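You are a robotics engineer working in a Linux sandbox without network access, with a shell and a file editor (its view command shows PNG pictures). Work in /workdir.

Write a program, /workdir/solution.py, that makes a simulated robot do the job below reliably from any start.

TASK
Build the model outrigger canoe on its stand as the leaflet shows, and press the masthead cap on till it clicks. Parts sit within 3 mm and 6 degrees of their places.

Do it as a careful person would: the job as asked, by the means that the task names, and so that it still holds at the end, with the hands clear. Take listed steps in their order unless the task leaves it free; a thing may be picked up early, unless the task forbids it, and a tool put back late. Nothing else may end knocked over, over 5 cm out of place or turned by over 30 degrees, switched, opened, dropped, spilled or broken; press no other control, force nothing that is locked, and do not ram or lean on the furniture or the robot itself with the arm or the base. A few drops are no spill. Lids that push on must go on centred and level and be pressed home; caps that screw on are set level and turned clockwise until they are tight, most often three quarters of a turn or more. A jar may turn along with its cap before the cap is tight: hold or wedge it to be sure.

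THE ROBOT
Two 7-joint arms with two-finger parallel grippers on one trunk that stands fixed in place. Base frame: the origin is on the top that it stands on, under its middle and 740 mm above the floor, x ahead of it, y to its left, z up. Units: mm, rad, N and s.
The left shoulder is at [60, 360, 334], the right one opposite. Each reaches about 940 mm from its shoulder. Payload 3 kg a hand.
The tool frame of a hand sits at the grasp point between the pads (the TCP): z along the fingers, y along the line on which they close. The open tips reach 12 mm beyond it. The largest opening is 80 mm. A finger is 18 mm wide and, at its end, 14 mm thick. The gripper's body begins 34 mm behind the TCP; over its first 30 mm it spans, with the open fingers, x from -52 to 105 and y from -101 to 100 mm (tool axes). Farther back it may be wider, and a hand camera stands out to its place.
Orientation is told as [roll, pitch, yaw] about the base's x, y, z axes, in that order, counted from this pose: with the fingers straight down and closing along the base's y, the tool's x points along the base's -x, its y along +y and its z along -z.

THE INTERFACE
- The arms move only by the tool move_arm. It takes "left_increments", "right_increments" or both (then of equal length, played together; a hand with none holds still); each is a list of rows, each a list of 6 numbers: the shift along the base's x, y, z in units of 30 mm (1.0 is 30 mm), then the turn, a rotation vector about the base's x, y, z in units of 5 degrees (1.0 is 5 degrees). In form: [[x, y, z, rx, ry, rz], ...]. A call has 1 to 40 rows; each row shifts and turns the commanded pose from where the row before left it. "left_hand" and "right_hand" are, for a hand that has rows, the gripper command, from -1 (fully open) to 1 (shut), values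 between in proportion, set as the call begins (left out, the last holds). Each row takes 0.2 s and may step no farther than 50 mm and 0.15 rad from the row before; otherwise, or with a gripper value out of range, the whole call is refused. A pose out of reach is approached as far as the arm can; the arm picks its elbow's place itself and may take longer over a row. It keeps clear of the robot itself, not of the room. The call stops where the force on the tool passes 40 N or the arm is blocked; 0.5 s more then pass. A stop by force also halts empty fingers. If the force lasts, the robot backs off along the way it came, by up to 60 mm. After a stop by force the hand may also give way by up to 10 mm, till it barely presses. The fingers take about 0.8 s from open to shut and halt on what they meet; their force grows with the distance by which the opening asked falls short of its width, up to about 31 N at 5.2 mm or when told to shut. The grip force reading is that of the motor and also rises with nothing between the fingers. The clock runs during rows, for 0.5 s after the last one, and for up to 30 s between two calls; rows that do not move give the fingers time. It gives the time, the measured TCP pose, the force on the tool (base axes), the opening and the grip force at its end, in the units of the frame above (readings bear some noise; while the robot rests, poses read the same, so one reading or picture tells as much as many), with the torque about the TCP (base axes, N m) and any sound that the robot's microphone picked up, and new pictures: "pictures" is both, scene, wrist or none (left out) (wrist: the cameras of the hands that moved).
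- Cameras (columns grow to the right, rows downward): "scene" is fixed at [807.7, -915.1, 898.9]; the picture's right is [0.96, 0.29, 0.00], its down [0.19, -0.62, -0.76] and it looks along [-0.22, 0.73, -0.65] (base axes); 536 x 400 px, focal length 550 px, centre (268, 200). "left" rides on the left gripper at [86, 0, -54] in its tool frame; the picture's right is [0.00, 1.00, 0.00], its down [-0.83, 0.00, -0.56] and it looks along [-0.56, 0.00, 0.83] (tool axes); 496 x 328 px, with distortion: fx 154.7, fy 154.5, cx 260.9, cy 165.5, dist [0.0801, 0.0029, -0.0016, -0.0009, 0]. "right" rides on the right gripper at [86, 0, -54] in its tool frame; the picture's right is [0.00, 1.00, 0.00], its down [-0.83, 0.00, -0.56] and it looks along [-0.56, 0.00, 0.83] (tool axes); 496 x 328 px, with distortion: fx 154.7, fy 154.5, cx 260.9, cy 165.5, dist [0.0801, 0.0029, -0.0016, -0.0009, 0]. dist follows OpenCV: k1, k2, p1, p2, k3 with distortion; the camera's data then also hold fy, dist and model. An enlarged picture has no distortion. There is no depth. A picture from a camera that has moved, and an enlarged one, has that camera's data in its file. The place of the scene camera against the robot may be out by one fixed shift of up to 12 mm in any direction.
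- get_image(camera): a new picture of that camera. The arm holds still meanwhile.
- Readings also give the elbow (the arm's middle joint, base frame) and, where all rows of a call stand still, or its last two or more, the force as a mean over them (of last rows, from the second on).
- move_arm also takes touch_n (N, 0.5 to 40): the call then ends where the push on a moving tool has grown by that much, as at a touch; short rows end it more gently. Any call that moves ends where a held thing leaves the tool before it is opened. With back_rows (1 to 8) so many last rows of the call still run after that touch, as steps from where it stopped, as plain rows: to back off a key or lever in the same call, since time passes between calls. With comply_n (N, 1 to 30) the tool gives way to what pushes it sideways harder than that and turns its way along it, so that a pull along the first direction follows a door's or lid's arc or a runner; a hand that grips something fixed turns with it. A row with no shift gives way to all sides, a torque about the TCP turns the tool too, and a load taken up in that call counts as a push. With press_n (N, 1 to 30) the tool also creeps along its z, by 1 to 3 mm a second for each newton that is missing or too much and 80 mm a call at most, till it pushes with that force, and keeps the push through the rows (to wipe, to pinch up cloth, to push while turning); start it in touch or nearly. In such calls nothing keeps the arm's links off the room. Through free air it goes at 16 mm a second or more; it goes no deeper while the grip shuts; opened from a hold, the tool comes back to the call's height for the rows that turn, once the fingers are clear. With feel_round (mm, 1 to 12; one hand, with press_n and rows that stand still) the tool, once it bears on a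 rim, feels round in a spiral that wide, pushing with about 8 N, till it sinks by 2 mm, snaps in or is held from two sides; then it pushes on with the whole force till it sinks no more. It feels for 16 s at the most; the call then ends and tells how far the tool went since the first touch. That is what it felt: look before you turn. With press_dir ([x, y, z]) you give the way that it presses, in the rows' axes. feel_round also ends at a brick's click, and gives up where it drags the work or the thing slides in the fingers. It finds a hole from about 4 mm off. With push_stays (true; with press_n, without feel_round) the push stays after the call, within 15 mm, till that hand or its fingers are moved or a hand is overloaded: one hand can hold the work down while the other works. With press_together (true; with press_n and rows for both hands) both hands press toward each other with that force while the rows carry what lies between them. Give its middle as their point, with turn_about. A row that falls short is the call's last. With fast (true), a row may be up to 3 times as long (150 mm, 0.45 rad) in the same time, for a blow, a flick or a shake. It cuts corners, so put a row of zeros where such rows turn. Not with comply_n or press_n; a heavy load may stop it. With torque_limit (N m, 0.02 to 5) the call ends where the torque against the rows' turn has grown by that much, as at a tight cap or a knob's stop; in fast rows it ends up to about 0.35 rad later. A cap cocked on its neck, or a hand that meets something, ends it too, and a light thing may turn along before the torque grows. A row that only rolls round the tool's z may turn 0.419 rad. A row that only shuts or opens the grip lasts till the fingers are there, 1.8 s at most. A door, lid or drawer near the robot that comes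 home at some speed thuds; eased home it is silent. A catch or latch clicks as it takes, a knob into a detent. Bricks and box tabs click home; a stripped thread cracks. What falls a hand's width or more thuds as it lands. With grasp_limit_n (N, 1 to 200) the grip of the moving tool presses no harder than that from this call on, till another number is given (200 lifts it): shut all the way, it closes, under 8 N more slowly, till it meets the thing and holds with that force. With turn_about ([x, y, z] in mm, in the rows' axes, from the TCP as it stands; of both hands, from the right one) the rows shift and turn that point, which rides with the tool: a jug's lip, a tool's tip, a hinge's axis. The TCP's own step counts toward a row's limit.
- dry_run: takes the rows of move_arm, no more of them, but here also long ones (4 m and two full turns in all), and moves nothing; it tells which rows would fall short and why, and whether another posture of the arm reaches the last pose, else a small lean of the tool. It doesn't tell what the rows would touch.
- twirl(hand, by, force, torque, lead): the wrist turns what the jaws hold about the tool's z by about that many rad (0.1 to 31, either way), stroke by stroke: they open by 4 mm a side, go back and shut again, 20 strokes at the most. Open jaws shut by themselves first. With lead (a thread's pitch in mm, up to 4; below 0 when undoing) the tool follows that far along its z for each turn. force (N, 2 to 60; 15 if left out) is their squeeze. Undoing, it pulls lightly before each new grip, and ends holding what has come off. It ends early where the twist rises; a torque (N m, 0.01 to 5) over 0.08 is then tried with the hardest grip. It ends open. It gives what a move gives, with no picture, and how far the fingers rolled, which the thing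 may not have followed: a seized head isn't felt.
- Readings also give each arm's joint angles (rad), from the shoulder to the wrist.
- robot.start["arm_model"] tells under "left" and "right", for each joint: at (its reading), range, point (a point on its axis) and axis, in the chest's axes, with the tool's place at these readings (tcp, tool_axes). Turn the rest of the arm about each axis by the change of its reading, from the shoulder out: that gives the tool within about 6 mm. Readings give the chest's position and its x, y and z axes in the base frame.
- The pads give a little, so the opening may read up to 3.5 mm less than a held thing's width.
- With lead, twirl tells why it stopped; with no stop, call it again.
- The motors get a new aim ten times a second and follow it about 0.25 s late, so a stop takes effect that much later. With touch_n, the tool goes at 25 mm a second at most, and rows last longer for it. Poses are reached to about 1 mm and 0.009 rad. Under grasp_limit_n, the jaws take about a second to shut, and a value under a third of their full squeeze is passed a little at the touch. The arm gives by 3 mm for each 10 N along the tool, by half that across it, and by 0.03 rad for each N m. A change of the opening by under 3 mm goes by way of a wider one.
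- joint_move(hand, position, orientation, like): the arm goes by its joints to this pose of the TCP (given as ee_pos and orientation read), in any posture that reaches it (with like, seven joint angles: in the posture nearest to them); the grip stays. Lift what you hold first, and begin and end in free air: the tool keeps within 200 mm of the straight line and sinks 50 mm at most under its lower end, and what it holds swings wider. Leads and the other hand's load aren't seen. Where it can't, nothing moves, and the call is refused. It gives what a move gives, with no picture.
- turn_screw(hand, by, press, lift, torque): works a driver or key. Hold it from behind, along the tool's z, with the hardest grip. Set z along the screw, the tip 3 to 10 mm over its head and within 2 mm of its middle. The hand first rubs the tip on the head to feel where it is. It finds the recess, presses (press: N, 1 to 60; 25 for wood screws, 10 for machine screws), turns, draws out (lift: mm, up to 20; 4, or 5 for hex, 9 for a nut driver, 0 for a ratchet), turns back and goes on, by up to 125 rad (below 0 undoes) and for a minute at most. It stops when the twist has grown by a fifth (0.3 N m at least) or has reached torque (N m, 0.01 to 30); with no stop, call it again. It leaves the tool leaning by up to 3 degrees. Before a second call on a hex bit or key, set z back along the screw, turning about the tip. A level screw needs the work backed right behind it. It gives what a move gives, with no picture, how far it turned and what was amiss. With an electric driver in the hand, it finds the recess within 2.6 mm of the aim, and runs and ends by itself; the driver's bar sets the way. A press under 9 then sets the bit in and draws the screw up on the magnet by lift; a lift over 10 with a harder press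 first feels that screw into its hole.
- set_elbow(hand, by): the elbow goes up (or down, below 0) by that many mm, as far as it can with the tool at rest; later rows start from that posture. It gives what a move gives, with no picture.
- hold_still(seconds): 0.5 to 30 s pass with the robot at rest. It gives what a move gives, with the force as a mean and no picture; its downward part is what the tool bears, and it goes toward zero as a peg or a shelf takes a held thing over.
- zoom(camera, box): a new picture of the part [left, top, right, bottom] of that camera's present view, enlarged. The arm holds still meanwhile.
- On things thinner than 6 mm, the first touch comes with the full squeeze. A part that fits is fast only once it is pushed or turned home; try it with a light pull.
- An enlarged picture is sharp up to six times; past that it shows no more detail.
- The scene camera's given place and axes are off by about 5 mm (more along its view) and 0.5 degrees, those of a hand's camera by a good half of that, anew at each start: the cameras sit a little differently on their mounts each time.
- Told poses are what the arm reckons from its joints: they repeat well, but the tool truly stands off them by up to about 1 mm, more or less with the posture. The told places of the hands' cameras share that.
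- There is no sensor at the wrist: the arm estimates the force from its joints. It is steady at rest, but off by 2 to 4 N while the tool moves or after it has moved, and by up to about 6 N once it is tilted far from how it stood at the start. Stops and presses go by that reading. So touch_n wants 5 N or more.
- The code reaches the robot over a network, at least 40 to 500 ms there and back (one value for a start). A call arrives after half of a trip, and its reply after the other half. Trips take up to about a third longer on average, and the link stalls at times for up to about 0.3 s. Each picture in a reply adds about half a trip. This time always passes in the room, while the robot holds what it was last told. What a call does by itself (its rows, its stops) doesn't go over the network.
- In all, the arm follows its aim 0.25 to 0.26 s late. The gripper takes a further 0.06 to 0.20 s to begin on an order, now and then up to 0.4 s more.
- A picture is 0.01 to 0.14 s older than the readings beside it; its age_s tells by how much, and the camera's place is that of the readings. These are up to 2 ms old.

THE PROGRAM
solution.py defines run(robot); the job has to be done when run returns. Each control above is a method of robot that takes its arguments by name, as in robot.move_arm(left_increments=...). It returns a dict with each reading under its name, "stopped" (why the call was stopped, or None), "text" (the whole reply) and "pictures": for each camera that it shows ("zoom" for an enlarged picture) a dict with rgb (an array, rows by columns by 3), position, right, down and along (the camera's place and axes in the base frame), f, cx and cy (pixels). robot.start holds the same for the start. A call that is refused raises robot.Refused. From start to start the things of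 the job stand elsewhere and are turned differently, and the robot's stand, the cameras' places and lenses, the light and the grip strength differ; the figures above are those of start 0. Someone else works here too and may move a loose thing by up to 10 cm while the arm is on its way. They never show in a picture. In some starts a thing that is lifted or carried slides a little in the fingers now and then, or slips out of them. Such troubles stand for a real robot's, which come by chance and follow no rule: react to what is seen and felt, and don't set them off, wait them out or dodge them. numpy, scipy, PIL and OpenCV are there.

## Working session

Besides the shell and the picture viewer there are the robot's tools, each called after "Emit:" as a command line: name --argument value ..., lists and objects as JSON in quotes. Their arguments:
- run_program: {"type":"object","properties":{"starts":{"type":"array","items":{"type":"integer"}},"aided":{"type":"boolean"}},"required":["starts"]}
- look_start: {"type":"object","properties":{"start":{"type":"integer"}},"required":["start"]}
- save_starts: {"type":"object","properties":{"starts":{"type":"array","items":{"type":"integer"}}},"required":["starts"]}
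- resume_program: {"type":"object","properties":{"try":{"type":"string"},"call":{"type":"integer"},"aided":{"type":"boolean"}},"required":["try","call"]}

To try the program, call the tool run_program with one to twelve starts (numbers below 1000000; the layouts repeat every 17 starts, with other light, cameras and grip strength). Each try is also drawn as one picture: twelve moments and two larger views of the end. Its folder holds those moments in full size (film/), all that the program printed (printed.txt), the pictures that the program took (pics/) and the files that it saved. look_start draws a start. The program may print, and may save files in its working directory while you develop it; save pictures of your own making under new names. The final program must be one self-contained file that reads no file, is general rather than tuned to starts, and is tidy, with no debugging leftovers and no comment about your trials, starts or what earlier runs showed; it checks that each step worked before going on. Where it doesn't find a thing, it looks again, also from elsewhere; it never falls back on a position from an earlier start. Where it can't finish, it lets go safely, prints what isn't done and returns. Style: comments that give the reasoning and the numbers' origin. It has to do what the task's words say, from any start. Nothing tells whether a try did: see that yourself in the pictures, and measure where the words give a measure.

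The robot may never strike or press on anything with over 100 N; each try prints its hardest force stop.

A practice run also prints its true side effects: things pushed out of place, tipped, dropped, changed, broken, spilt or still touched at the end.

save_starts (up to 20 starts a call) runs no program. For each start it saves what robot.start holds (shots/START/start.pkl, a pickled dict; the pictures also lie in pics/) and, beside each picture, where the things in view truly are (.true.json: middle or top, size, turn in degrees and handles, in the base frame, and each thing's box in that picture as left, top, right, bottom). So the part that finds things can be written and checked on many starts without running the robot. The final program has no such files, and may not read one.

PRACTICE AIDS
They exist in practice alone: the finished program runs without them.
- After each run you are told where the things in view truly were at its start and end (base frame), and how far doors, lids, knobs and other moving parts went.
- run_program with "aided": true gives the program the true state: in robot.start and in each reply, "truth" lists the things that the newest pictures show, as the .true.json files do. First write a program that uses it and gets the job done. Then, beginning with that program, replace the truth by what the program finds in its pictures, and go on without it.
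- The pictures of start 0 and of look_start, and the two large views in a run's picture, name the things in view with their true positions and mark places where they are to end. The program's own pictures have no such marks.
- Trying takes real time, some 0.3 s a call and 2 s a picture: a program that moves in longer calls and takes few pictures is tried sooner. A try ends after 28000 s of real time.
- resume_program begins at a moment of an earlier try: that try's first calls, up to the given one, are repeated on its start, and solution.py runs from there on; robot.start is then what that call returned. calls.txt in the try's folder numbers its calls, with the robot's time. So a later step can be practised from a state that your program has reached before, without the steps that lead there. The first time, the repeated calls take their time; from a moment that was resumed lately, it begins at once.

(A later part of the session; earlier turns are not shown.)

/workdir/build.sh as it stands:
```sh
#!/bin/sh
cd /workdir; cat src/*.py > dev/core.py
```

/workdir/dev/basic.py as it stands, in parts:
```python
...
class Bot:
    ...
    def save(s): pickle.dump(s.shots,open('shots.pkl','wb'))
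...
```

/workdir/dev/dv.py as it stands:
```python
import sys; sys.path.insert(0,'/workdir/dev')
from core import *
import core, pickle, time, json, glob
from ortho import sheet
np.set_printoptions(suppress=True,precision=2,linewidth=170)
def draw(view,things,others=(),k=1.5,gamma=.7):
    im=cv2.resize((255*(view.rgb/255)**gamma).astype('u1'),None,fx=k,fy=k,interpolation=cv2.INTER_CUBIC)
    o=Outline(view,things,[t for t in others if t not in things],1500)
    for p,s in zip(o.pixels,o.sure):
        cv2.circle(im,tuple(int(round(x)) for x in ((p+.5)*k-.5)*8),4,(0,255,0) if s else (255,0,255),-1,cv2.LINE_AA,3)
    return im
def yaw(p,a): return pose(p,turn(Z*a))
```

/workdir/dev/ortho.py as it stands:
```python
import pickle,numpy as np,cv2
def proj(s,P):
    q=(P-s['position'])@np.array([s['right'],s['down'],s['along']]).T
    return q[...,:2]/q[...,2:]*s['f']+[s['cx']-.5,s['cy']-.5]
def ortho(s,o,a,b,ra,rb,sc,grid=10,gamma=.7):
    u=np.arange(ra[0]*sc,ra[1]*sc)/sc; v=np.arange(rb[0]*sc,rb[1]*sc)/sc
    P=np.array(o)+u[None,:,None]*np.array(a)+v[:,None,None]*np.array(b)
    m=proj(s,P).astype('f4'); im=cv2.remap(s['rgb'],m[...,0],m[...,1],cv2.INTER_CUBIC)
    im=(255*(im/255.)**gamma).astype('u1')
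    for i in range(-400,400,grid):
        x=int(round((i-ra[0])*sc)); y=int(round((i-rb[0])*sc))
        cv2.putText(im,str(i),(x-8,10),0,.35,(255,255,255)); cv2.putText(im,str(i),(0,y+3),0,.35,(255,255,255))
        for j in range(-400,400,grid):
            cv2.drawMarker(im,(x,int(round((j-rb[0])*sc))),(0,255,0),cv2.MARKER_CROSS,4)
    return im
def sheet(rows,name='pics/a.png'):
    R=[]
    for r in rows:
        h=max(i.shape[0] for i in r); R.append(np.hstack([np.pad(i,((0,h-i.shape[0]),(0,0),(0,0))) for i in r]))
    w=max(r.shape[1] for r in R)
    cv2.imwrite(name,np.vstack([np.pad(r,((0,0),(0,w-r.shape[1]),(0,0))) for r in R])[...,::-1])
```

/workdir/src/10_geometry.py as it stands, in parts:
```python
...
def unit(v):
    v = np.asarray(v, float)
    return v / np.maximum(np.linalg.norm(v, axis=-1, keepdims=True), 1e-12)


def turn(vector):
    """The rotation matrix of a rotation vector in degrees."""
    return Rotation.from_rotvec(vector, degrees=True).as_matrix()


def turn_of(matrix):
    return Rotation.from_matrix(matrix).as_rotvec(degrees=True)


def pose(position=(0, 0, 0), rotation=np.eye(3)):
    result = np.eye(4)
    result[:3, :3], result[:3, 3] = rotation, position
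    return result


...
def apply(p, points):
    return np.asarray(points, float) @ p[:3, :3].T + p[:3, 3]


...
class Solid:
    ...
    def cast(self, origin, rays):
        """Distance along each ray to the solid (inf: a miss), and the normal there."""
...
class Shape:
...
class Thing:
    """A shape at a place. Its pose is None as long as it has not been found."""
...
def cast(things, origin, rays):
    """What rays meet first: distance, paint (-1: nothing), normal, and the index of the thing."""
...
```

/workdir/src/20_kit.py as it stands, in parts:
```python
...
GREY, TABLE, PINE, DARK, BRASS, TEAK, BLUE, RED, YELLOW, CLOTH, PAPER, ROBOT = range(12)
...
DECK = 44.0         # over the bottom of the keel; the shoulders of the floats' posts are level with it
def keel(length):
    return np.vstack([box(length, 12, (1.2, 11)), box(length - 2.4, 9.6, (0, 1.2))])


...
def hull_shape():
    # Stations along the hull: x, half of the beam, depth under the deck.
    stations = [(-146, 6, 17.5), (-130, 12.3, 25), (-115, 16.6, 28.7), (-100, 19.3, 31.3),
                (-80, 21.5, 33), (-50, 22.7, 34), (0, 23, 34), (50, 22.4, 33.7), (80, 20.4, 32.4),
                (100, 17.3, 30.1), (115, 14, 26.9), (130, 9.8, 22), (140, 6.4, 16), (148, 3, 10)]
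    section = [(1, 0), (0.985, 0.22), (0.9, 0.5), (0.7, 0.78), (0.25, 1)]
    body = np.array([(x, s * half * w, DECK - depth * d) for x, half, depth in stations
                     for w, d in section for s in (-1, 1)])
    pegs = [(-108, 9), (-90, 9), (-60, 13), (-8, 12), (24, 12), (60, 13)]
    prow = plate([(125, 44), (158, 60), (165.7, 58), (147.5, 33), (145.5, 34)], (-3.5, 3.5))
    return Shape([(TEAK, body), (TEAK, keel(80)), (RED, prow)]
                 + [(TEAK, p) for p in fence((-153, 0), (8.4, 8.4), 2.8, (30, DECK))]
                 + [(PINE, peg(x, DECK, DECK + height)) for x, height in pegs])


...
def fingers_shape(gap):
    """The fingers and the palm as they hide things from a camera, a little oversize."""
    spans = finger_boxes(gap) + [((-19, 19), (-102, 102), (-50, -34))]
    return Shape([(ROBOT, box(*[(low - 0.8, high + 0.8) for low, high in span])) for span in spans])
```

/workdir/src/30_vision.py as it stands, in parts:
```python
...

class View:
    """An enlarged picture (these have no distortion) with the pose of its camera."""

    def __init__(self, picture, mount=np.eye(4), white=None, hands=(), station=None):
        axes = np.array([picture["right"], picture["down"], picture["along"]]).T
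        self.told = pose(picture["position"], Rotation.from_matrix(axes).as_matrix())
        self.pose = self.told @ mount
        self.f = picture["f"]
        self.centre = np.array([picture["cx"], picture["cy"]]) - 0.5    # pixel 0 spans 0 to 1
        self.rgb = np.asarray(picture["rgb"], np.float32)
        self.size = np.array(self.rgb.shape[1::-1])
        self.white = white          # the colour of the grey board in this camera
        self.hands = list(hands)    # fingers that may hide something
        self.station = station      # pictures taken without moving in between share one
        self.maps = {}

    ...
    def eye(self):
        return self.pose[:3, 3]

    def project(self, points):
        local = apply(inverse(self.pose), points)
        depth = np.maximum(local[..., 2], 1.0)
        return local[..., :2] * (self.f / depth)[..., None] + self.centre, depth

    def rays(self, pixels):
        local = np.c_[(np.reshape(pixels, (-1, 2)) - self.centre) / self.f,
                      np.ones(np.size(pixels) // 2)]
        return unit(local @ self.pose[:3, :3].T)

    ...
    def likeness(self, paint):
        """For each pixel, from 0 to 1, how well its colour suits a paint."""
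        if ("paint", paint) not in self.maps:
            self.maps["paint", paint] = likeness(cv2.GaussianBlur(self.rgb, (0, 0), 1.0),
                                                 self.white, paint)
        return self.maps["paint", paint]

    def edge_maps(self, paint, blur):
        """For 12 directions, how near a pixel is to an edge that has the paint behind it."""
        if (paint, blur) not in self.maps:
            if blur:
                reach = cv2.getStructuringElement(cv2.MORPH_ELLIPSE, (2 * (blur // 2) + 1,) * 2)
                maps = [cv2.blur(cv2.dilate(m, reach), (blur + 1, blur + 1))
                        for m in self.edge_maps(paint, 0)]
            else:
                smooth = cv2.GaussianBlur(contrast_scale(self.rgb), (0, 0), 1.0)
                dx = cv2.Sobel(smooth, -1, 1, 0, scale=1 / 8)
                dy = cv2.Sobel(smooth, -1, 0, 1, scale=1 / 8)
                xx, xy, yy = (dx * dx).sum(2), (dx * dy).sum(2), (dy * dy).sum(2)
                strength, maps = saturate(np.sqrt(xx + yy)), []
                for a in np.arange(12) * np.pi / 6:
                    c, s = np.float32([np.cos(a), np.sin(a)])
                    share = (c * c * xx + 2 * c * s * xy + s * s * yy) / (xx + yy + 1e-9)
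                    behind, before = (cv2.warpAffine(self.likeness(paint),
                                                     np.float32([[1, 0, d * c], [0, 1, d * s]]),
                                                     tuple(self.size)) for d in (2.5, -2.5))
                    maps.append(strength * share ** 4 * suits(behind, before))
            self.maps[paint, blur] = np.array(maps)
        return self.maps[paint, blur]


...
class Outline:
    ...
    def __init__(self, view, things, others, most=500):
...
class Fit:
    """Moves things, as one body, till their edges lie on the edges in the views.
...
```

Emit:
run_program --starts '[0,2,3,4,10,13,16]' --aided true

```text
start 0: the program ran to its end; ended at 70 s after 62 calls; force stops 0; side effects: none; picture: runs/010_start0/film.png
truly, at the start (base frame, mm): canoe hull middle [335.0, -47.0, 42.0], turned 90.0 degrees; outrigger float middle [520.0, 235.0, 41.0], turned 180.0 degrees; cross boom middle [525.0, -245.0, 24.0], turned 180.0 degrees; outrigger float middle [524.0, 440.0, 29.0], turned -158.0 degrees; cross boom middle [525.0, -295.0, 24.0], turned 180.0 degrees; mast block middle [387.0, -318.0, 21.0], turned 15.0 degrees; stern seat middle [451.0, -339.0, 17.0], turned 151.0 degrees; canoe rudder middle [325.0, -265.0, 51.0], turned 90.0 degrees; canoe tiller middle [585.0, -149.0, 26.0], turned 90.0 degrees; canoe mast middle [525.0, 342.0, 93.0], turned 90.0 degrees; lateen sail middle [337.0, 255.0, 112.0], turned 90.0 degrees; masthead cap middle [403.0, 417.0, 8.0], turned -8.0 degrees; model stand middle [510.0, 10.0, 33.0], turned 90.0 degrees; canoe work board middle [455.0, 10.0, 66.0], turned 90.0 degrees; canoe leaflet middle [163.0, 40.0, 133.0], turned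 88.0 degrees
truly, at the end (base frame, mm): canoe hull middle [335.0, -47.0, 42.0], turned 90.0 degrees; outrigger float middle [520.0, 235.0, 41.0], turned 180.0 degrees; cross boom middle [525.0, -245.0, 24.0], turned 180.0 degrees; outrigger float middle [524.0, 440.0, 29.0], turned -158.0 degrees; cross boom middle [525.0, -295.0, 24.0], turned 180.0 degrees; mast block middle [387.0, -318.0, 21.0], turned 15.0 degrees; stern seat middle [451.0, -339.0, 17.0], turned 151.0 degrees; canoe rudder middle [325.0, -265.0, 51.0], turned 90.0 degrees; canoe tiller middle [585.0, -149.0, 26.0], turned 90.0 degrees; canoe mast middle [525.0, 342.0, 93.0], turned 90.0 degrees; lateen sail middle [337.0, 255.0, 112.0], turned 90.0 degrees; masthead cap middle [403.0, 417.0, 8.0], turned -8.0 degrees

start 2: the program ran to its end; ended at 84 s after 62 calls; force stops 0; side effects: none; picture: runs/010_start2/film.png
truly, at the start (base frame, mm): canoe hull middle [435.0, -197.0, 42.0], turned 90.0 degrees; outrigger float middle [647.0, 308.0, 10.0], turned -138.0 degrees; cross boom middle [625.0, -395.0, 24.0], turned 180.0 degrees; outrigger float middle [620.0, 140.0, 41.0], turned 180.0 degrees; cross boom middle [625.0, -445.0, 24.0], turned 180.0 degrees; mast block middle [533.0, -525.0, 9.0], turned -4.0 degrees; stern seat middle [368.0, -490.0, 11.0], turned 113.0 degrees; canoe rudder middle [425.0, -415.0, 51.0], turned 90.0 degrees; canoe tiller middle [685.0, -299.0, 26.0], turned 90.0 degrees; canoe mast middle [625.0, 192.0, 93.0], turned 90.0 degrees; lateen sail middle [437.0, 105.0, 112.0], turned 90.0 degrees; masthead cap middle [542.0, 216.0, 21.0], turned 34.0 degrees; model stand middle [610.0, -140.0, 33.0], turned 90.0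 degrees; canoe work board middle [555.0, -140.0, 66.0], turned 90.0 degrees; canoe leaflet middle [270.0, -173.0, 133.0], turned 91.0 degrees
truly, at the end (base frame, mm): canoe hull middle [435.0, -197.0, 42.0], turned 90.0 degrees; outrigger float middle [647.0, 308.0, 10.0], turned -138.0 degrees; cross boom middle [625.0, -395.0, 24.0], turned 180.0 degrees; outrigger float middle [620.0, 140.0, 41.0], turned 180.0 degrees; cross boom middle [625.0, -445.0, 24.0], turned 180.0 degrees; mast block middle [533.0, -525.0, 9.0], turned -4.0 degrees; stern seat middle [368.0, -490.0, 11.0], turned 113.0 degrees; canoe rudder middle [425.0, -415.0, 51.0], turned 90.0 degrees; canoe tiller middle [685.0, -299.0, 26.0], turned 90.0 degrees; canoe mast middle [625.0, 192.0, 93.0], turned 90.0 degrees; lateen sail middle [437.0, 105.0, 112.0], turned 90.0 degrees; masthead cap middle [542.0, 216.0, 21.0], turned 34.0 degrees; model stand middle [610.0, -140.0, 33.0], turned 90.0 degrees; canoe work board middle [555.0, -140.0, 66.0], turned 90.0 degrees; canoe leaflet middle [270.0, -173.0, 133.0], turned 91.0 degrees

start 3: the program ran to its end; ended at 75 s after 62 calls; force stops 0; side effects: none; picture: runs/010_start3/film.png
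truly, at the start (base frame, mm): canoe hull middle [435.0, -47.0, 42.0], turned 90.0 degrees; outrigger float middle [620.0, 235.0, 41.0], turned 180.0 degrees; cross boom middle [625.0, -245.0, 24.0], turned 180.0 degrees; outrigger float middle [620.0, 290.0, 41.0], turned 180.0 degrees; cross boom middle [625.0, -295.0, 24.0], turned 180.0 degrees; mast block middle [457.0, -359.0, 18.0], turned -117.0 degrees; stern seat middle [546.0, -197.0, 17.0], turned -145.0 degrees; canoe rudder middle [425.0, -265.0, 51.0], turned 90.0 degrees; canoe tiller middle [685.0, -149.0, 26.0], turned 90.0 degrees; canoe mast middle [625.0, 342.0, 93.0], turned 90.0 degrees; lateen sail middle [437.0, 255.0, 112.0], turned 90.0 degrees; masthead cap middle [686.0, 416.0, 7.0], turned 39.0 degrees; model stand middle [610.0, 10.0, 33.0], turned 90.0 degrees; canoe work board middle [555.0, 10.0, 66.0], turned 90.0 degrees
truly, at the end (base frame, mm): canoe hull middle [435.0, -47.0, 42.0], turned 90.0 degrees; outrigger float middle [620.0, 235.0, 41.0], turned 180.0 degrees; cross boom middle [625.0, -245.0, 24.0], turned 180.0 degrees; outrigger float middle [620.0, 290.0, 41.0], turned 180.0 degrees; cross boom middle [625.0, -295.0, 24.0], turned 180.0 degrees; mast block middle [457.0, -359.0, 18.0], turned -117.0 degrees; stern seat middle [546.0, -197.0, 17.0], turned -145.0 degrees; canoe rudder middle [425.0, -265.0, 51.0], turned 90.0 degrees; canoe tiller middle [685.0, -149.0, 26.0], turned 90.0 degrees; canoe mast middle [625.0, 342.0, 93.0], turned 90.0 degrees; lateen sail middle [437.0, 255.0, 112.0], turned 90.0 degrees; masthead cap middle [686.0, 416.0, 7.0], turned 39.0 degrees

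start 4: the program ran to its end; ended at 90 s after 63 calls; force stops 0; side effects: none; picture: runs/010_start4/film.png
truly, at the start (base frame, mm): canoe hull middle [349.0, -147.0, 42.0], turned -87.0 degrees; outrigger float middle [570.0, 135.0, 41.0], turned 180.0 degrees; cross boom middle [575.0, -345.0, 24.0], turned 180.0 degrees; outrigger float middle [570.0, 190.0, 41.0], turned 180.0 degrees; cross boom middle [575.0, -395.0, 24.0], turned 180.0 degrees; mast block middle [526.0, -469.0, 16.0], turned -145.0 degrees; stern seat middle [552.0, -291.0, 17.0], turned -55.0 degrees; canoe rudder middle [375.0, -365.0, 51.0], turned 90.0 degrees; canoe tiller middle [635.0, -249.0, 26.0], turned 90.0 degrees; canoe mast middle [575.0, 242.0, 93.0], turned 90.0 degrees; lateen sail middle [387.0, 155.0, 112.0], turned 90.0 degrees; masthead cap middle [434.0, -56.0, 21.0], turned 72.0 degrees; model stand middle [560.0, -90.0, 33.0], turned 90.0 degrees; canoe work board middle [505.0, -90.0, 66.0], turned 90.0 degrees; canoe leaflet middle [200.0, -90.0, 133.0], turned 90.0 degrees
truly, at the end (base frame, mm): canoe hull middle [349.0, -147.0, 42.0], turned -87.0 degrees; outrigger float middle [570.0, 135.0, 41.0], turned 180.0 degrees; cross boom middle [575.0, -345.0, 24.0], turned 180.0 degrees; outrigger float middle [570.0, 190.0, 41.0], turned 180.0 degrees; cross boom middle [575.0, -395.0, 24.0], turned 180.0 degrees; mast block middle [526.0, -469.0, 16.0], turned -145.0 degrees; stern seat middle [552.0, -291.0, 17.0], turned -55.0 degrees; canoe rudder middle [375.0, -365.0, 51.0], turned 90.0 degrees; canoe tiller middle [635.0, -249.0, 26.0], turned 90.0 degrees; canoe mast middle [575.0, 242.0, 93.0], turned 90.0 degrees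; lateen sail middle [387.0, 155.0, 112.0], turned 90.0 degrees; masthead cap middle [434.0, -56.0, 21.0], turned 72.0 degrees

start 10: the program ran to its end; ended at 76 s after 62 calls; force stops 0; side effects: none; picture: runs/010_start10/film.png
truly, at the start (base frame, mm): canoe hull middle [435.0, -97.0, 42.0], turned 90.0 degrees; outrigger float middle [620.0, 185.0, 41.0], turned 180.0 degrees; cross boom middle [625.0, -295.0, 24.0], turned 180.0 degrees; outrigger float middle [620.0, 240.0, 41.0], turned 180.0 degrees; cross boom middle [625.0, -345.0, 24.0], turned 180.0 degrees; mast block middle [427.0, -395.0, 21.0], turned 104.0 degrees; stern seat middle [637.0, -244.0, 17.0], turned 39.0 degrees; canoe rudder middle [425.0, -315.0, 51.0], turned 90.0 degrees; canoe tiller middle [685.0, -199.0, 26.0], turned 90.0 degrees; canoe mast middle [625.0, 292.0, 93.0], turned 90.0 degrees; lateen sail middle [437.0, 205.0, 112.0], turned 90.0 degrees; masthead cap middle [697.0, 335.0, 9.0], turned -48.0 degrees; model stand middle [610.0, -40.0, 33.0], turned 90.0 degrees; canoe work board middle [555.0, -40.0, 66.0], turned 90.0 degrees; canoe leaflet middle [250.0, -72.0, 133.0], turned 96.0 degrees
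truly, at the end (base frame, mm): canoe hull middle [435.0, -97.0, 42.0], turned 90.0 degrees; outrigger float middle [620.0, 185.0, 41.0], turned 180.0 degrees; cross boom middle [625.0, -295.0, 24.0], turned 180.0 degrees; outrigger float middle [620.0, 240.0, 41.0], turned 180.0 degrees; cross boom middle [625.0, -345.0, 24.0], turned 180.0 degrees; mast block middle [427.0, -395.0, 21.0], turned 104.0 degrees; stern seat middle [637.0, -244.0, 17.0], turned 39.0 degrees; canoe rudder middle [425.0, -315.0, 51.0], turned 90.0 degrees; canoe tiller middle [685.0, -199.0, 26.0], turned 90.0 degrees; canoe mast middle [625.0, 292.0, 93.0], turned 90.0 degrees; lateen sail middle [437.0, 205.0, 112.0], turned 90.0 degrees; masthead cap middle [697.0, 335.0, 9.0], turned -48.0 degrees; canoe leaflet middle [250.0, -72.0, 133.0], turned 96.0 degrees; model stand middle [610.0, -40.0, 33.0], turned 90.0 degrees

start 13: the program ran to its end; ended at 88 s after 63 calls; force stops 0; side effects: none; picture: runs/010_start13/film.png
truly, at the start (base frame, mm): canoe hull middle [435.0, -47.0, 42.0], turned 90.0 degrees; outrigger float middle [620.0, 235.0, 41.0], turned 180.0 degrees; cross boom middle [625.0, -245.0, 24.0], turned 180.0 degrees; outrigger float middle [519.0, 398.0, 30.0], turned 61.0 degrees; cross boom middle [625.0, -295.0, 24.0], turned 180.0 degrees; mast block middle [416.0, -328.0, 21.0], turned 39.0 degrees; stern seat middle [567.0, -185.0, 17.0], turned -174.0 degrees; canoe rudder middle [425.0, -265.0, 51.0], turned 90.0 degrees; canoe tiller middle [685.0, -149.0, 26.0], turned 90.0 degrees; canoe mast middle [625.0, 342.0, 93.0], turned 90.0 degrees; lateen sail middle [437.0, 255.0, 112.0], turned 90.0 degrees; masthead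 cap middle [633.0, 383.0, 8.0], turned -176.0 degrees; model stand middle [610.0, 10.0, 33.0], turned 90.0 degrees; canoe work board middle [555.0, 10.0, 66.0], turned 90.0 degrees
truly, at the end (base frame, mm): canoe hull middle [435.0, -47.0, 42.0], turned 90.0 degrees; outrigger float middle [620.0, 235.0, 41.0], turned 180.0 degrees; cross boom middle [625.0, -245.0, 24.0], turned 180.0 degrees; outrigger float middle [519.0, 398.0, 30.0], turned 61.0 degrees; cross boom middle [625.0, -295.0, 24.0], turned 180.0 degrees; mast block middle [416.0, -328.0, 21.0], turned 39.0 degrees; stern seat middle [567.0, -185.0, 17.0], turned -174.0 degrees; canoe rudder middle [425.0, -265.0, 51.0], turned 90.0 degrees; canoe tiller middle [685.0, -149.0, 26.0], turned 90.0 degrees; canoe mast middle [625.0, 342.0, 93.0], turned 90.0 degrees; lateen sail middle [437.0, 255.0, 112.0], turned 90.0 degrees; masthead cap middle [633.0, 383.0, 8.0], turned -176.0 degrees; model stand middle [610.0, 10.0, 33.0], turned 90.0 degrees; canoe leaflet middle [255.0, -18.0, 133.0], turned 95.0 degrees; canoe work board middle [555.0, 10.0, 66.0], turned 90.0 degrees

start 16: the program ran to its end; ended at 79 s after 62 calls; force stops 0; side effects: none; picture: runs/010_start16/film.png
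truly, at the start (base frame, mm): canoe hull middle [422.0, -60.0, 42.0], turned -90.0 degrees; outrigger float middle [570.0, 235.0, 41.0], turned 180.0 degrees; cross boom middle [575.0, -245.0, 24.0], turned 180.0 degrees; outrigger float middle [570.0, 290.0, 41.0], turned 180.0 degrees; cross boom middle [575.0, -295.0, 24.0], turned 180.0 degrees; mast block middle [611.0, -374.0, 15.0], turned 32.0 degrees; stern seat middle [380.0, -331.0, 17.0], turned -25.0 degrees; canoe rudder middle [375.0, -265.0, 51.0], turned 90.0 degrees; canoe tiller middle [635.0, -149.0, 26.0], turned 90.0 degrees; canoe mast middle [575.0, 342.0, 93.0], turned 90.0 degrees; lateen sail middle [387.0, 255.0, 112.0], turned 90.0 degrees; masthead cap middle [423.0, 339.0, 21.0], turned -176.0 degrees; model stand middle [560.0, 10.0, 33.0], turned 90.0 degrees; canoe work board middle [505.0, 10.0, 66.0], turned 90.0 degrees; canoe leaflet middle [199.0, 60.0, 133.0], turned 93.0 degrees
truly, at the end (base frame, mm): canoe hull middle [422.0, -60.0, 42.0], turned -90.0 degrees; outrigger float middle [570.0, 235.0, 41.0], turned 180.0 degrees; cross boom middle [575.0, -245.0, 24.0], turned 180.0 degrees; outrigger float middle [570.0, 290.0, 41.0], turned 180.0 degrees; cross boom middle [575.0, -295.0, 24.0], turned 180.0 degrees; mast block middle [611.0, -374.0, 15.0], turned 32.0 degrees; stern seat middle [380.0, -331.0, 17.0], turned -25.0 degrees; canoe rudder middle [375.0, -265.0, 51.0], turned 90.0 degrees; canoe tiller middle [635.0, -149.0, 26.0], turned 90.0 degrees; canoe mast middle [575.0, 342.0, 93.0], turned 90.0 degrees; lateen sail middle [387.0, 255.0, 112.0], turned 90.0 degrees; masthead cap middle [423.0, 339.0, 21.0], turned -176.0 degrees; canoe work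 board middle [505.0, 10.0, 66.0], turned 90.0 degrees; model stand middle [560.0, 10.0, 33.0], turned 90.0 degrees; canoe leaflet middle [199.0, 60.0, 133.0], turned 93.0 degrees
!! right [574.23123151  49.09998721 150.        ] [571.   49.  150.1] None
```

```bash
cd /workdir; cat runs/010_start0/dry.txt | cut -c1-900; echo
python3 - <<'E'
s=open('src/30_vision.py').read()
a=s.index("    def __init__(self, picture, mount"); b=s.index("        self.f = picture")
s=s[:a]+'''    def __init__(self, picture, where, white=None, hands=(), station=None):
        self.pose = where
'''+s[b:]
s=s.replace('''class View:
''','''def told_pose(picture):
    axes = np.array([picture["right"], picture["down"], picture["along"]]).T
    return pose(picture["position"], Rotation.from_matrix(axes).as_matrix())


class View:
''')
open('src/30_vision.py','w').write(s)
E
./build.sh; cat > dev/d10.py <<'E'
exec(open('/workdir/dev/dv.py').read())
SH={'canoe hull':hull_shape,'outrigger float':float_shape,'cross boom':boom_shape,'mast block':block_shape,'stern seat':seat_shape,'canoe rudder':rudder_shape,'canoe tiller':tiller_shape,'canoe mast':mast_shape,'lateen sail':sail_shape,'masthead cap':cap_shape,'model stand':stand_shape,'canoe work board':board_shape,'canoe leaflet':leaflet_shape}
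SHP={k:f() for k,f in SH.items()}
def true_things(tr):
    T=[]
    for t in tr:
        sh=SHP[t['name']]; a=t['yaw']-(90 if t['name'] in('canoe work board','canoe leaflet') else 0)
        th=Thing(t['name'],sh,yaw(t['centre'],a)@pose(rotation=turn(-Y*4*('sail' in t['name'])*0))@pose(-sh.middle)); th.t=t; T.append(th)
    return T
def load(n):
    S=pickle.load(open(f'/workdir/runs/010_start{n}/shots.pkl','rb')); tr=pickle.load(open(f'/workdir/runs/010_start{n}/truth.pkl','rb'))
    T=true_things(tr); V=[]
    for i,s in enumerate(S):
        P={'left':pose(*s['left']),'right':pose(*s['right_pose'])}
        v=View(s,told_pose(s),hands=[Thing('h',fingers_shape(84),P[s['cam']])] if s['cam']!='scene' else [],station=i); v.s=s; V.append(v)
    return T,V
E
python3 - <<'E'
exec(open('dev/d10.py').read())
Fit.ARM_ERROR=3
ims={}
for n in (2,4,3):
    T,V=load(n)
    for v in V:
        c=[t for t in T if t.name==v.s['tag']]
        if not c: continue
        t=min(c,key=lambda t:np.linalg.norm(v.project(t.middle)[0]-v.size/2)); p0=t.pose
        if t.t['tilt']==90: t.pose=p0@pose(t.shape.middle,turn(X*90))@pose(-t.shape.middle)
        f=Fit([t],[v],T,[2,2,2,1,3 if 'sail' in t.name else 1,1]); ims.setdefault((n,t.name),[]).append(draw(v,T,k=1.08)); t.pose=p0
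    ims[n,'w']=[draw(v,T,k=1.0) for v in V[:3]]
sheet([[ims[2,'outrigger float'][0],ims[2,'outrigger float'][3],ims[4,'canoe hull'][1]],[ims[4,'lateen sail'][1],ims[4,'canoe rudder'][1],ims[4,'cross boom'][1]],[ims[4,'w'][0],ims[4,'w'][1],ims[2,'w'][0]]])
E
```

```text
{'stopped': None, 'text': 'left hand would fall short: row 2 (row 2: the arm is stretched; short by 544.0 mm and 0.0 rad; no clear posture reaches the last pose from here)', 'left hand would fall short': 'row 2 (row 2: the arm is stretched; short by 544.0 mm and 0.0 rad; no clear posture reaches the last pose from here)', 'truth': [{'name': 'canoe hull', 'centre': [335.0, -47.0, 42.0], 'size': [326.0, 46.0, 60.0], 'yaw': 90.0, 'tilt': 0, 'foot_top_z': [12.0, 72.0]}, {'name': 'outrigger float', 'centre': [520.0, 235.0, 41.0], 'size': [196.0, 20.0, 57.0], 'yaw': 180.0, 'tilt': 0, 'foot_top_z': [12.0, 69.0]}, {'name': 'cross boom', 'centre': [525.0, -245.0, 24.0], 'size': [188.0, 14.0, 9.0], 'yaw': 180.0, 'tilt': 0, 'foot_top_z': [19.0, 28.0]}, {'name': 'outrigger float', 'centre': [524.0, 440.0, 29.0], 'size': [196.0, 20.0, 57.0], 'yaw': -158.0, 'tilt': 0, 'foot_top_z': [0.0, 57.0]}, {'nam
{'stopped': None, 'text': 'every row is in reach', 'every row is in reach': '', 'truth': [{'name': 'canoe hull', 'centre': [335.0, -47.0, 42.0], 'size': [326.0, 46.0, 60.0], 'yaw': 90.0, 'tilt': 0, 'foot_top_z': [12.0, 72.0]}, {'name': 'outrigger float', 'centre': [520.0, 235.0, 41.0], 'size': [196.0, 20.0, 57.0], 'yaw': 180.0, 'tilt': 0, 'foot_top_z': [12.0, 69.0]}, {'name': 'cross boom', 'centre': [525.0, -245.0, 24.0], 'size': [188.0, 14.0, 9.0], 'yaw': 180.0, 'tilt': 0, 'foot_top_z': [19.0, 28.0]}, {'name': 'outrigger float', 'centre': [524.0, 440.0, 29.0], 'size': [196.0, 20.0, 57.0], 'yaw': -158.0, 'tilt': 0, 'foot_top_z':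 [0.0, 57.0]}, {'name': 'cross boom', 'centre': [525.0, -295.0, 24.0], 'size': [188.0, 14.0, 9.0], 'yaw': 180.0, 'tilt': 0, 'foot_top_z': [19.0, 28.0]}, {'name': 'mast block', 'centre': [387.0, -318.0, 21.0], 'size': [48.0, 32.0, 18.0], 'yaw': 15.0, 'tilt': 0, 'fo
```

View /workdir/pics/a.png

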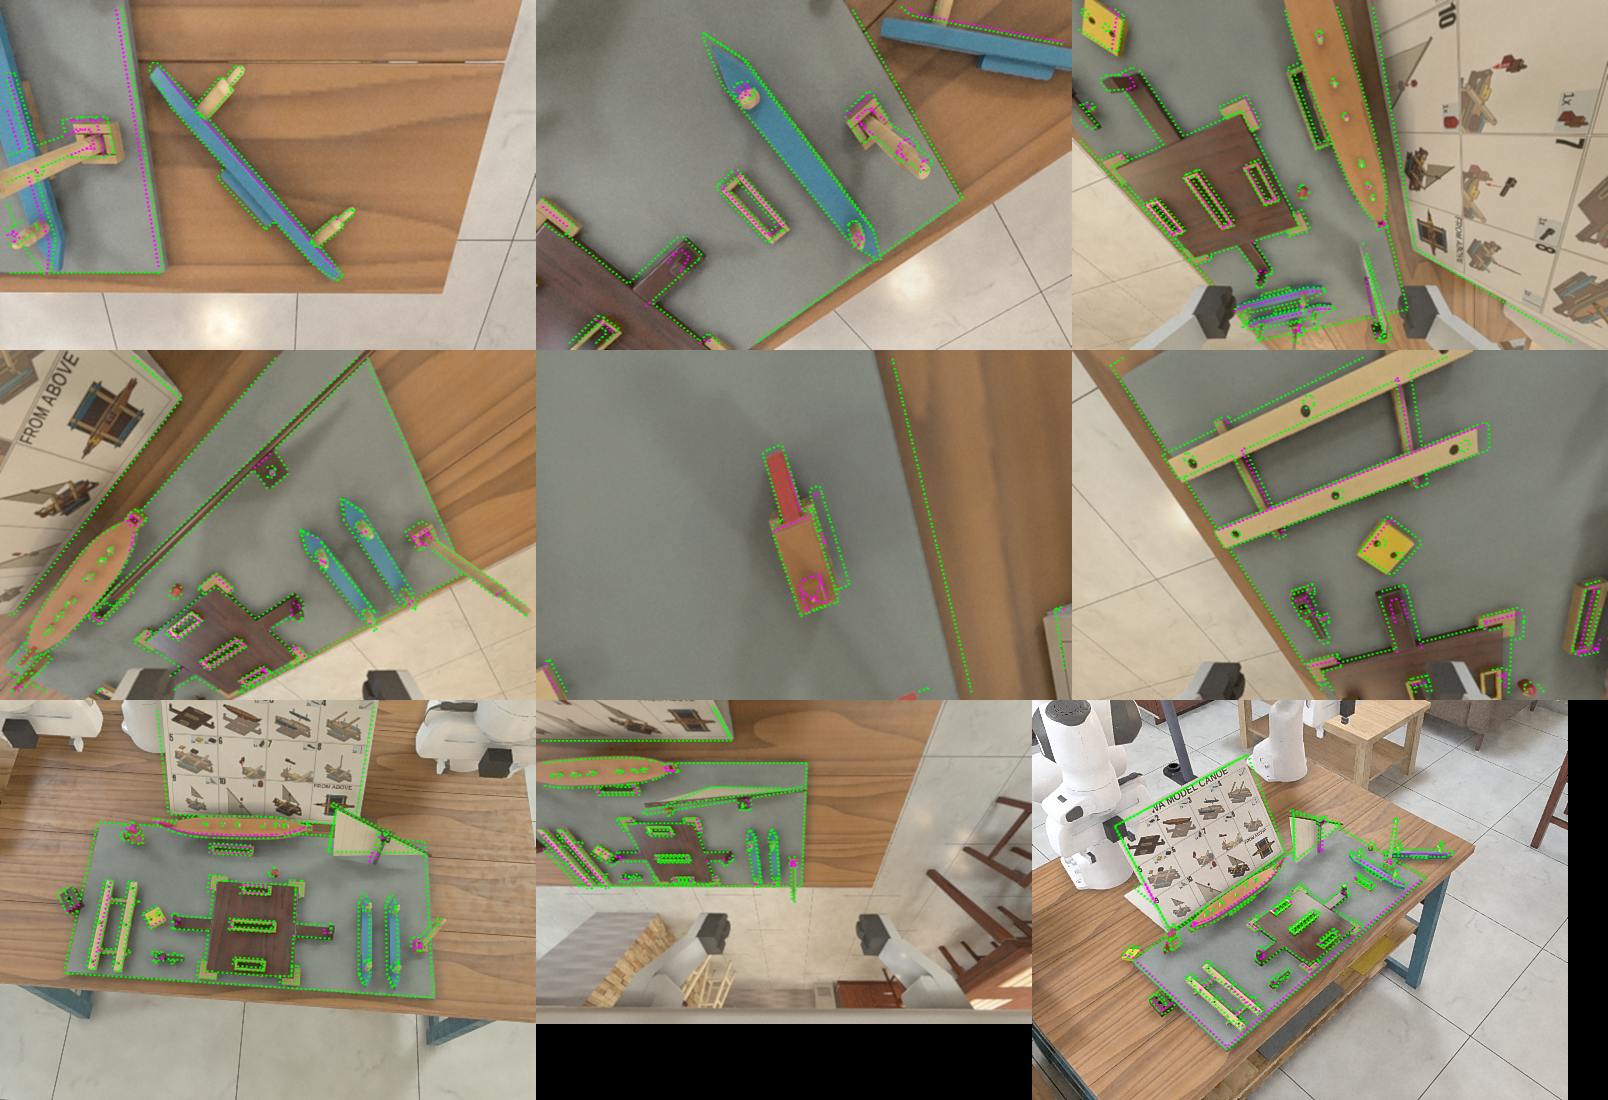

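```bash
cd /workdir; cat > dev/col.py <<'E'
exec(open('dev/d10.py').read())
Fit.ARM_ERROR=3
table=Thing('table',Shape([(TABLE,box((100,640),(-560,520),(-20,0)))]),np.eye(4))
D=[]
def labels(v,T,step=3):
    g=np.stack(np.meshgrid(np.arange(0,v.size[0],step),np.arange(0,v.size[1],step)),-1)
    d,p,n,w=cast(T+v.hands,v.eye,v.rays(g)); sh=g.shape[:2]
    p=p.reshape(sh).astype('f4'); k=np.ones((3,3),'u1')
    return p,(cv2.erode(p,k)==cv2.dilate(p,k)),(cv2.erode(p,k,iterations=4)==cv2.dilate(p,k,iterations=4)),w.reshape(sh),cv2.GaussianBlur(v.rgb,(0,0),1)[::step,::step],n.reshape(*sh,3)
rg=np.random.default_rng(0)
for n in (0,2,3,4,10,13,16):
    T,V=load(n); W={}
    for v in V:
        cam=v.s['cam']
        if v.s['tag'] in('wide','scene'):
            p,e,e4,w,rgb,_=labels(v,T); W[cam]=np.median(rgb[(p==GREY)&e],0); continue
        c=[t for t in T if t.name==v.s['tag']]
        if not c: continue
        t=min(c,key=lambda t:np.linalg.norm(v.project(t.middle)[0]-v.size/2)); p0=t.pose
        if t.t['tilt']>6: continue
        f=Fit([t],[v],T,[2,2,2,1,3 if 'sail' in t.name else 1,1])
        p,e,e4,w,rgb,nr=labels(v,T+[table],2); t.pose=p0
        for k in range(11):
            m=(p==k)&((e&(w==T.index(t))&(f.score>.5)) if k not in(GREY,TABLE,PAPER) else e4)
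            c=rgb[m]
            if len(c): c=c[rg.integers(len(c),size=min(len(c),150))]; D.append(np.c_[c,np.tile(W[cam],(len(c),1)),np.full(len(c),k),np.full(len(c),n)])
    print(n,W)
np.save('dev/col.npy',np.vstack(D))
E
python3 dev/col.py; cat > dev/colplot.py <<'E'
import numpy as np,cv2,sys
D=np.load(sys.argv[1]); L=np.log((D[:,:3]+12)/(D[:,3:6]+12)); a=L[:,0]-L[:,1]; b=L[:,1]-L[:,2]; l=L[:,:2].mean(1)
cols=[(128,128,128),(150,90,40),(230,220,150),(120,0,160),(0,160,0),(255,130,0),(0,120,255),(255,0,0),(255,255,0),(0,255,255),(255,255,255)]
im=np.zeros((600,1500,3),'u1')
for i in np.random.permutation(len(D)):
    c=cols[int(D[i,6])]
    for x,y in ((250+a[i]*350,400-b[i]*300),(1000+a[i]*350,170-l[i]*190)):
        if 0<=x<1500 and 0<=y<600: im[int(y),int(x)]=c
cv2.imwrite('pics/a.png',im[...,::-1])
np.set_printoptions(precision=2,suppress=True)
for k,n in enumerate('GREY TABLE PINE DARK BRASS TEAK BLUE RED YELLOW CLOTH PAPER'.split()):
    m=D[:,6]==k
    if m.sum(): print(n,m.sum(),*[np.percentile(f[m],[3,16,50,84,97]) for f in(a,b,l)])
E
python3 dev/colplot.py dev/col.npy
```

```text
0 {'scene': array([118.53, 111.75,  94.71], dtype=float32), 'left': array([101.42, 103.79,  91.17], dtype=float32), 'right': array([106.34, 106.39,  90.29], dtype=float32)}
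2 {'scene': array([115.63, 121.35, 117.15], dtype=float32), 'left': array([105.11, 107.09,  99.77], dtype=float32), 'right': array([117.94, 121.52, 111.33], dtype=float32)}
3 {'scene': array([110.76, 112.52, 101.37], dtype=float32), 'left': array([108.54, 119.99, 112.24], dtype=float32), 'right': array([132.07, 127.93, 109.14], dtype=float32)}
4 {'scene': array([ 94.69, 100.7 ,  90.92], dtype=float32), 'left': array([92.99, 94.36, 83.35], dtype=float32), 'right': array([103.04, 103.98,  90.06], dtype=float32)}
10 {'scene': array([78.87, 86.55, 81.03], dtype=float32), 'left': array([104.63, 105.36,  93.47], dtype=float32), 'right': array([101.64, 102.47,  89.22], dtype=float32)}
13 {'scene': array([84.04, 81.14, 69.53], dtype=float32), 'left': array([87.71, 89.45, 80.95], dtype=float32), 'right': array([104.33,  99.47,  85.69], dtype=float32)}
16 {'scene': array([111.01, 118.37, 105.77], dtype=float32), 'left': array([ 98.82, 104.08,  97.63], dtype=float32), 'right': array([114.3 , 114.86, 103.86], dtype=float32)}
GREY 22800 [-0.02 -0.01  0.    0.02  0.03] [-0.03 -0.02  0.    0.03  0.05] [-0.42 -0.19 -0.04  0.09  0.18]
TABLE 15605 [0.11 0.31 0.36 0.39 0.41] [0.04 0.2  0.3  0.36 0.41] [-0.44 -0.18  0.03  0.19  0.31]
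PINE 6092 [0.17 0.19 0.21 0.24 0.26] [0.24 0.28 0.32 0.35 0.39] [-0.19  0.14  0.35  0.49  0.56]
DARK 7350 [0.11 0.25 0.32 0.37 0.41] [0.01 0.06 0.09 0.13 0.19] [-1.03 -0.73 -0.55 -0.38 -0.14]
BRASS 2100 [0.2  0.23 0.26 0.31 0.37] [0.49 0.53 0.58 0.66 0.74] [-0.68 -0.28  0.06  0.25  0.4 ]
TEAK 4200 [0.39 0.42 0.44 0.46 0.49] [0.31 0.37 0.42 0.47 0.5 ] [-0.24 -0.1   0.09  0.23  0.32]
BLUE 3900 [-0.62 -0.6  -0.57 -0.51 -0.4 ] [-0.28 -0.26 -0.25 -0.22 -0.2 ] [-0.57 -0.47 -0.33 -0.22 -0.16]
RED 3692 [0.52 0.87 1.   1.05 1.13] [-0.03  0.    0.03  0.1   0.17] [-0.4  -0.25 -0.14 -0.02  0.04]
YELLOW 1800 [0.11 0.19 0.23 0.24 0.25] [0.57 1.01 1.09 1.14 1.18] [-0.69  0.3   0.48  0.59  0.65]
CLOTH 815 [0.1  0.11 0.12 0.14 0.15] [0.09 0.11 0.13 0.16 0.17] [0.17 0.2  0.27 0.44 0.48]
PAPER 2865 [0.04 0.08 0.11 0.15 0.3 ] [-0.02  0.02  0.05  0.09  0.24] [-0.72 -0.15  0.3   0.49  0.61]
```

View /workdir/pics/a.png

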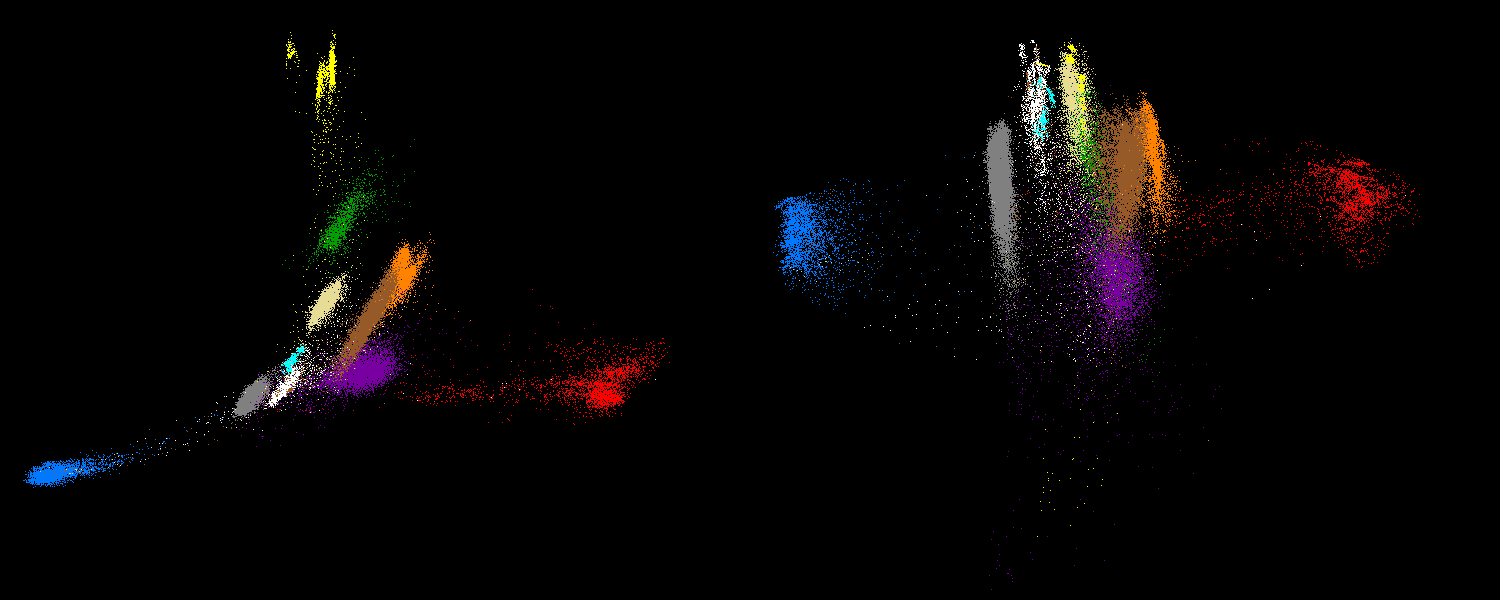

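```bash
cd /workdir; cat > src/25_colour.py <<'E'
# ----------------------------------------------------------------------------------------------
# Colour. Light and cameras differ, so every colour is taken relative to the grey of the board.
# ----------------------------------------------------------------------------------------------

# For each paint, as sampled from pictures: redness log(R/G), yellowness log(G/B), log brightness;
# the direction (degrees) in which shade and gloss spread the first two; the spreads along and
# across that direction, and that of the brightness.
PAINTS = {
    GREY: (0.00, 0.00, -0.10, 60, 0.035, 0.020, 0.30),
    TABLE: (0.36, 0.30, 0.02, 65, 0.075, 0.022, 0.22),
    PINE: (0.215, 0.32, 0.25, 65, 0.050, 0.025, 0.30),
    DARK: (0.28, 0.08, -0.65, 15, 0.110, 0.045, 0.35),
    BRASS: (0.27, 0.59, 0.00, 65, 0.090, 0.035, 0.45),
    TEAK: (0.44, 0.42, 0.03, 65, 0.055, 0.025, 0.27),
    BLUE: (-0.54, -0.24, -0.35, 15, 0.110, 0.040, 0.30),
    RED: (0.95, 0.05, -0.20, 0, 0.170, 0.065, 0.30),
    YELLOW: (0.22, 1.03, 0.30, 90, 0.170, 0.050, 0.40),
    CLOTH: (0.12, 0.14, 0.27, 55, 0.035, 0.020, 0.25),
    PAPER: (0.10, 0.05, 0.35, 50, 0.040, 0.025, 0.25),
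}


def tones(rgb):
    """Redness, yellowness and brightness. The 12 keeps the grain of dark pixels in bounds."""
    r, g, b = np.moveaxis(np.log(np.asarray(rgb, np.float32) + 12), -1, 0)
    return np.stack([r - g, g - b, (r + g) / 2], -1)


def paint_chances(rgb, grey):
    """For each paint, a picture of the chance that a pixel shows it."""
    red, yellow, bright = np.moveaxis(tones(rgb) - tones(grey), -1, 0)
    densities = []
    for a, b, light, way, along, across, shade in PAINTS.values():
        c, s = np.float32([np.cos(np.radians(way)), np.sin(np.radians(way))])
        distance = ((((red - a) * c + (yellow - b) * s) / along) ** 2
                    + (((yellow - b) * c - (red - a) * s) / across) ** 2
                    + ((bright - light) / shade) ** 2)
        densities.append((1 + distance / 5) ** -4 / (along * across * shade))   # Student's t
    # The constant stands for all colours that are not in the table.
    return np.array(densities) / (sum(densities) + 0.5)


E
python3 - <<'E'
s=open('src/30_vision.py').read()
a=s.index('        if ("paint", paint) not in'); b=s.index("    def edge_maps")
s=s[:a]+'''        if "paints" not in self.maps:
            self.maps["paints"] = paint_chances(cv2.GaussianBlur(self.rgb, (0, 0), 0.8), self.grey)
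        return self.maps["paints"][paint]

'''+s[b:]
s=s.replace("white=None","grey=None").replace("self.white = white          #","self.grey = grey            #")
open('src/30_vision.py','w').write(s)
s=open('src/20_kit.py').read()
s=s.replace('''    pegs = [(-108''','''    stripe = np.array([(x * 0.999, s * (half * w + 0.1), DECK - 0.1 - depth * d)
                       for x, half, depth in stations for w, d in section[:2] for s in (-1, 1)])
    pegs = [(-108''').replace("[(TEAK, body), (TEAK, keel(80)), (RED, prow)]","[(TEAK, body), (TEAK, keel(80)), (BLUE, stripe), (RED, prow)]")
open('src/20_kit.py','w').write(s)
E
cat > dev/ik.py <<'E'
exec(open('dev/dv.py').read())
class Ch:
    def __init__(s,m):
        s.at=np.array(m['at']); s.P=np.array(m['point'])+[0,0,334]; s.A=unit(m['axis']); s.T=pose(np.array(m['tcp'])+[0,0,334],Rotation.from_matrix(np.array(m['tool_axes']).T).as_matrix()); s.rng=np.array(m['range'])
    def fk(s,q):
        Rs=Rotation.from_rotvec(s.A*(q-s.at)[:,None]).as_matrix(); M=np.eye(4); P=[];A=[]
        for i in range(7):
            P.append(apply(M,s.P[i]));A.append(M[:3,:3]@s.A[i]); M=M@pose(s.P[i]-Rs[i]@s.P[i],Rs[i])
        return M@s.T,np.array(P),np.array(A)
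    def step(s,q,T):
        for _ in range(3):
            M,P,A=s.fk(q); J=np.vstack([np.cross(A,M[:3,3]-P).T/300,A.T]); e=np.r_[(T-M)[:3,3]/300,np.radians(turn_of(T[:3,:3]@M[:3,:3].T))]
            q=q+J.T@np.linalg.solve(J@J.T+1e-4*np.eye(6),e)
        return q
for n in (2,):
    am,log=pickle.load(open(f'runs/010_start{n}/log.pkl','rb'))
    for h in('left','right'):
        c=Ch(am[h]); q=c.at
        for hh,(p,R),qq in log:
            if hh!=h: continue
            M=c.fk(q)[0]; w=turn_of(R@M[:3,:3].T); q0=q
            for t in np.linspace(0,1,21): q=c.step(q,pose(M[:3,3]*(1-t)+p*t,turn(w*t)@M[:3,:3]))
            print(h[0],p.round(),np.array(qq),(q-qq)[[0,2]],np.linalg.norm(c.fk(np.array(qq))[0][:3,3]-p).round(1)); q=np.array(qq)
E
./build.sh; python3 dev/ik.py
```

```text
l [400. 190. 360.] [ 0.34 -0.54  0.12  2.52  0.07  1.16  0.41] [ 0.01 -0.01] 2.1
l [673. 308. 260.] [ 0.15  0.27 -0.07  1.9   0.02  0.97  0.07] [ 0.01 -0.01] 1.4
l [693. 269. 260.] [ 0.11  0.34  0.04  1.79 -0.02  1.01 -0.55] [ 0. -0.] 0.6
l [678. 140. 260.] [ 0.33  0.39  0.01  1.72 -0.01  1.03  0.35] [ 0. -0.] 0.4
l [641. 122. 260.] [ 0.28  0.31  0.12  1.85 -0.04  0.98 -0.28] [ 0. -0.] 0.9
l [656. 192. 260.] [0.27 0.28 0.01 1.89 0.   0.97 0.27] [ 0. -0.] 1.4
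l [668. 156. 260.] [ 0.23  0.35  0.11  1.78 -0.04  1.01 -0.35] [ 0. -0.] 1.0
l [482. 105. 260.] [ 0.37 -0.07  0.17  2.35  0.02  0.86  0.53] [ 0. -0.] 0.5
l [485.  65. 260.] [ 0.41  0.    0.19  2.27  0.    0.88 -0.09] [ 0. -0.] 1.7
l [579. 216. 260.] [0.24 0.06 0.03 2.19 0.   0.89 0.27] [ 0.01 -0.  ] 1.4
l [576. 188. 260.] [ 0.25  0.07  0.08  2.17 -0.01  0.9  -0.37] [ 0. -0.] 1.3
r [ 400. -470.  360.] [-0.22 -0.63 -0.08  2.59 -0.05  1.17 -0.27] [-0.    0.01] 0.9
r [ 497. -197.  260.] [ 0.02 -0.15  0.34  2.44  0.07  0.85  0.31] [-0.01  0.01] 0.3
r [ 448. -161.  260.] [ 0.21 -0.24  0.27  2.53  0.08  0.85 -0.81] [-0.01  0.01] 0.7
r [ 450. -470.  330.] [-0.29 -0.43  0.02  2.52  0.01  1.05 -0.28] [ 0.02 -0.01] 1.4
r [ 665. -395.  150.] [-0.16  0.41  0.11  2.01 -0.07  0.72 -0.01] [-0.01  0.01] 1.6
r [ 642. -348.  150.] [-0.3   0.38  0.33  2.1  -0.18  0.69 -1.08] [-0.    0.01] 0.5
r [ 566. -525.  150.] [-0.38  0.24  0.06  2.29 -0.03  0.62 -0.29] [-0.01  0.01] 0.6
r [ 549. -482.  150.] [-0.47  0.17  0.22  2.39 -0.07  0.59 -1.41] [-0.01  0.01] 0.9
r [ 429. -490.  150.] [-0.47 -0.11  0.14  2.76  0.04  0.48 -0.37] [-0.01  0.01] 1.0
r [ 390. -440.  150.] [-0.3  -0.25  0.07  2.92  0.05  0.47 -1.5 ] [ 0.03 -0.03] 1.5
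r [ 484. -415.  260.] [-0.43 -0.28  0.3   2.56  0.11  0.85 -0.21] [-0.02  0.02] 1.6
r [ 445. -361.  260.] [-0.18 -0.41  0.19  2.7   0.1   0.85 -1.31] [ 0.01 -0.01] 2.6
r [ 713. -299.  150.] [-0.09  0.55  0.21  1.8  -0.14  0.81  0.18] [ 0.01 -0.01] 3.1
r [ 699. -260.  150.] [-0.23  0.55  0.42  1.84 -0.3   0.81 -0.87] [-0.01  0.01] 3.0
r [ 450. -470.  330.] [-0.55 -0.45  0.26  2.52  0.13  1.06 -0.38] [ 0.02 -0.01] 1.8
r [ 638. -140.  150.] [-0.15  0.51  0.54  1.95 -0.36  0.78  0.6 ] [-0.01  0.01] 2.8
r [ 624. -101.  150.] [-0.27  0.6   0.76  1.93 -0.55  0.84 -0.44] [ 0. -0.] 1.8
r [ 450. -470.  330.] [-0.85 -0.51  0.53  2.52  0.28  1.09 -0.52] [-0.02  0.02] 2.9
```

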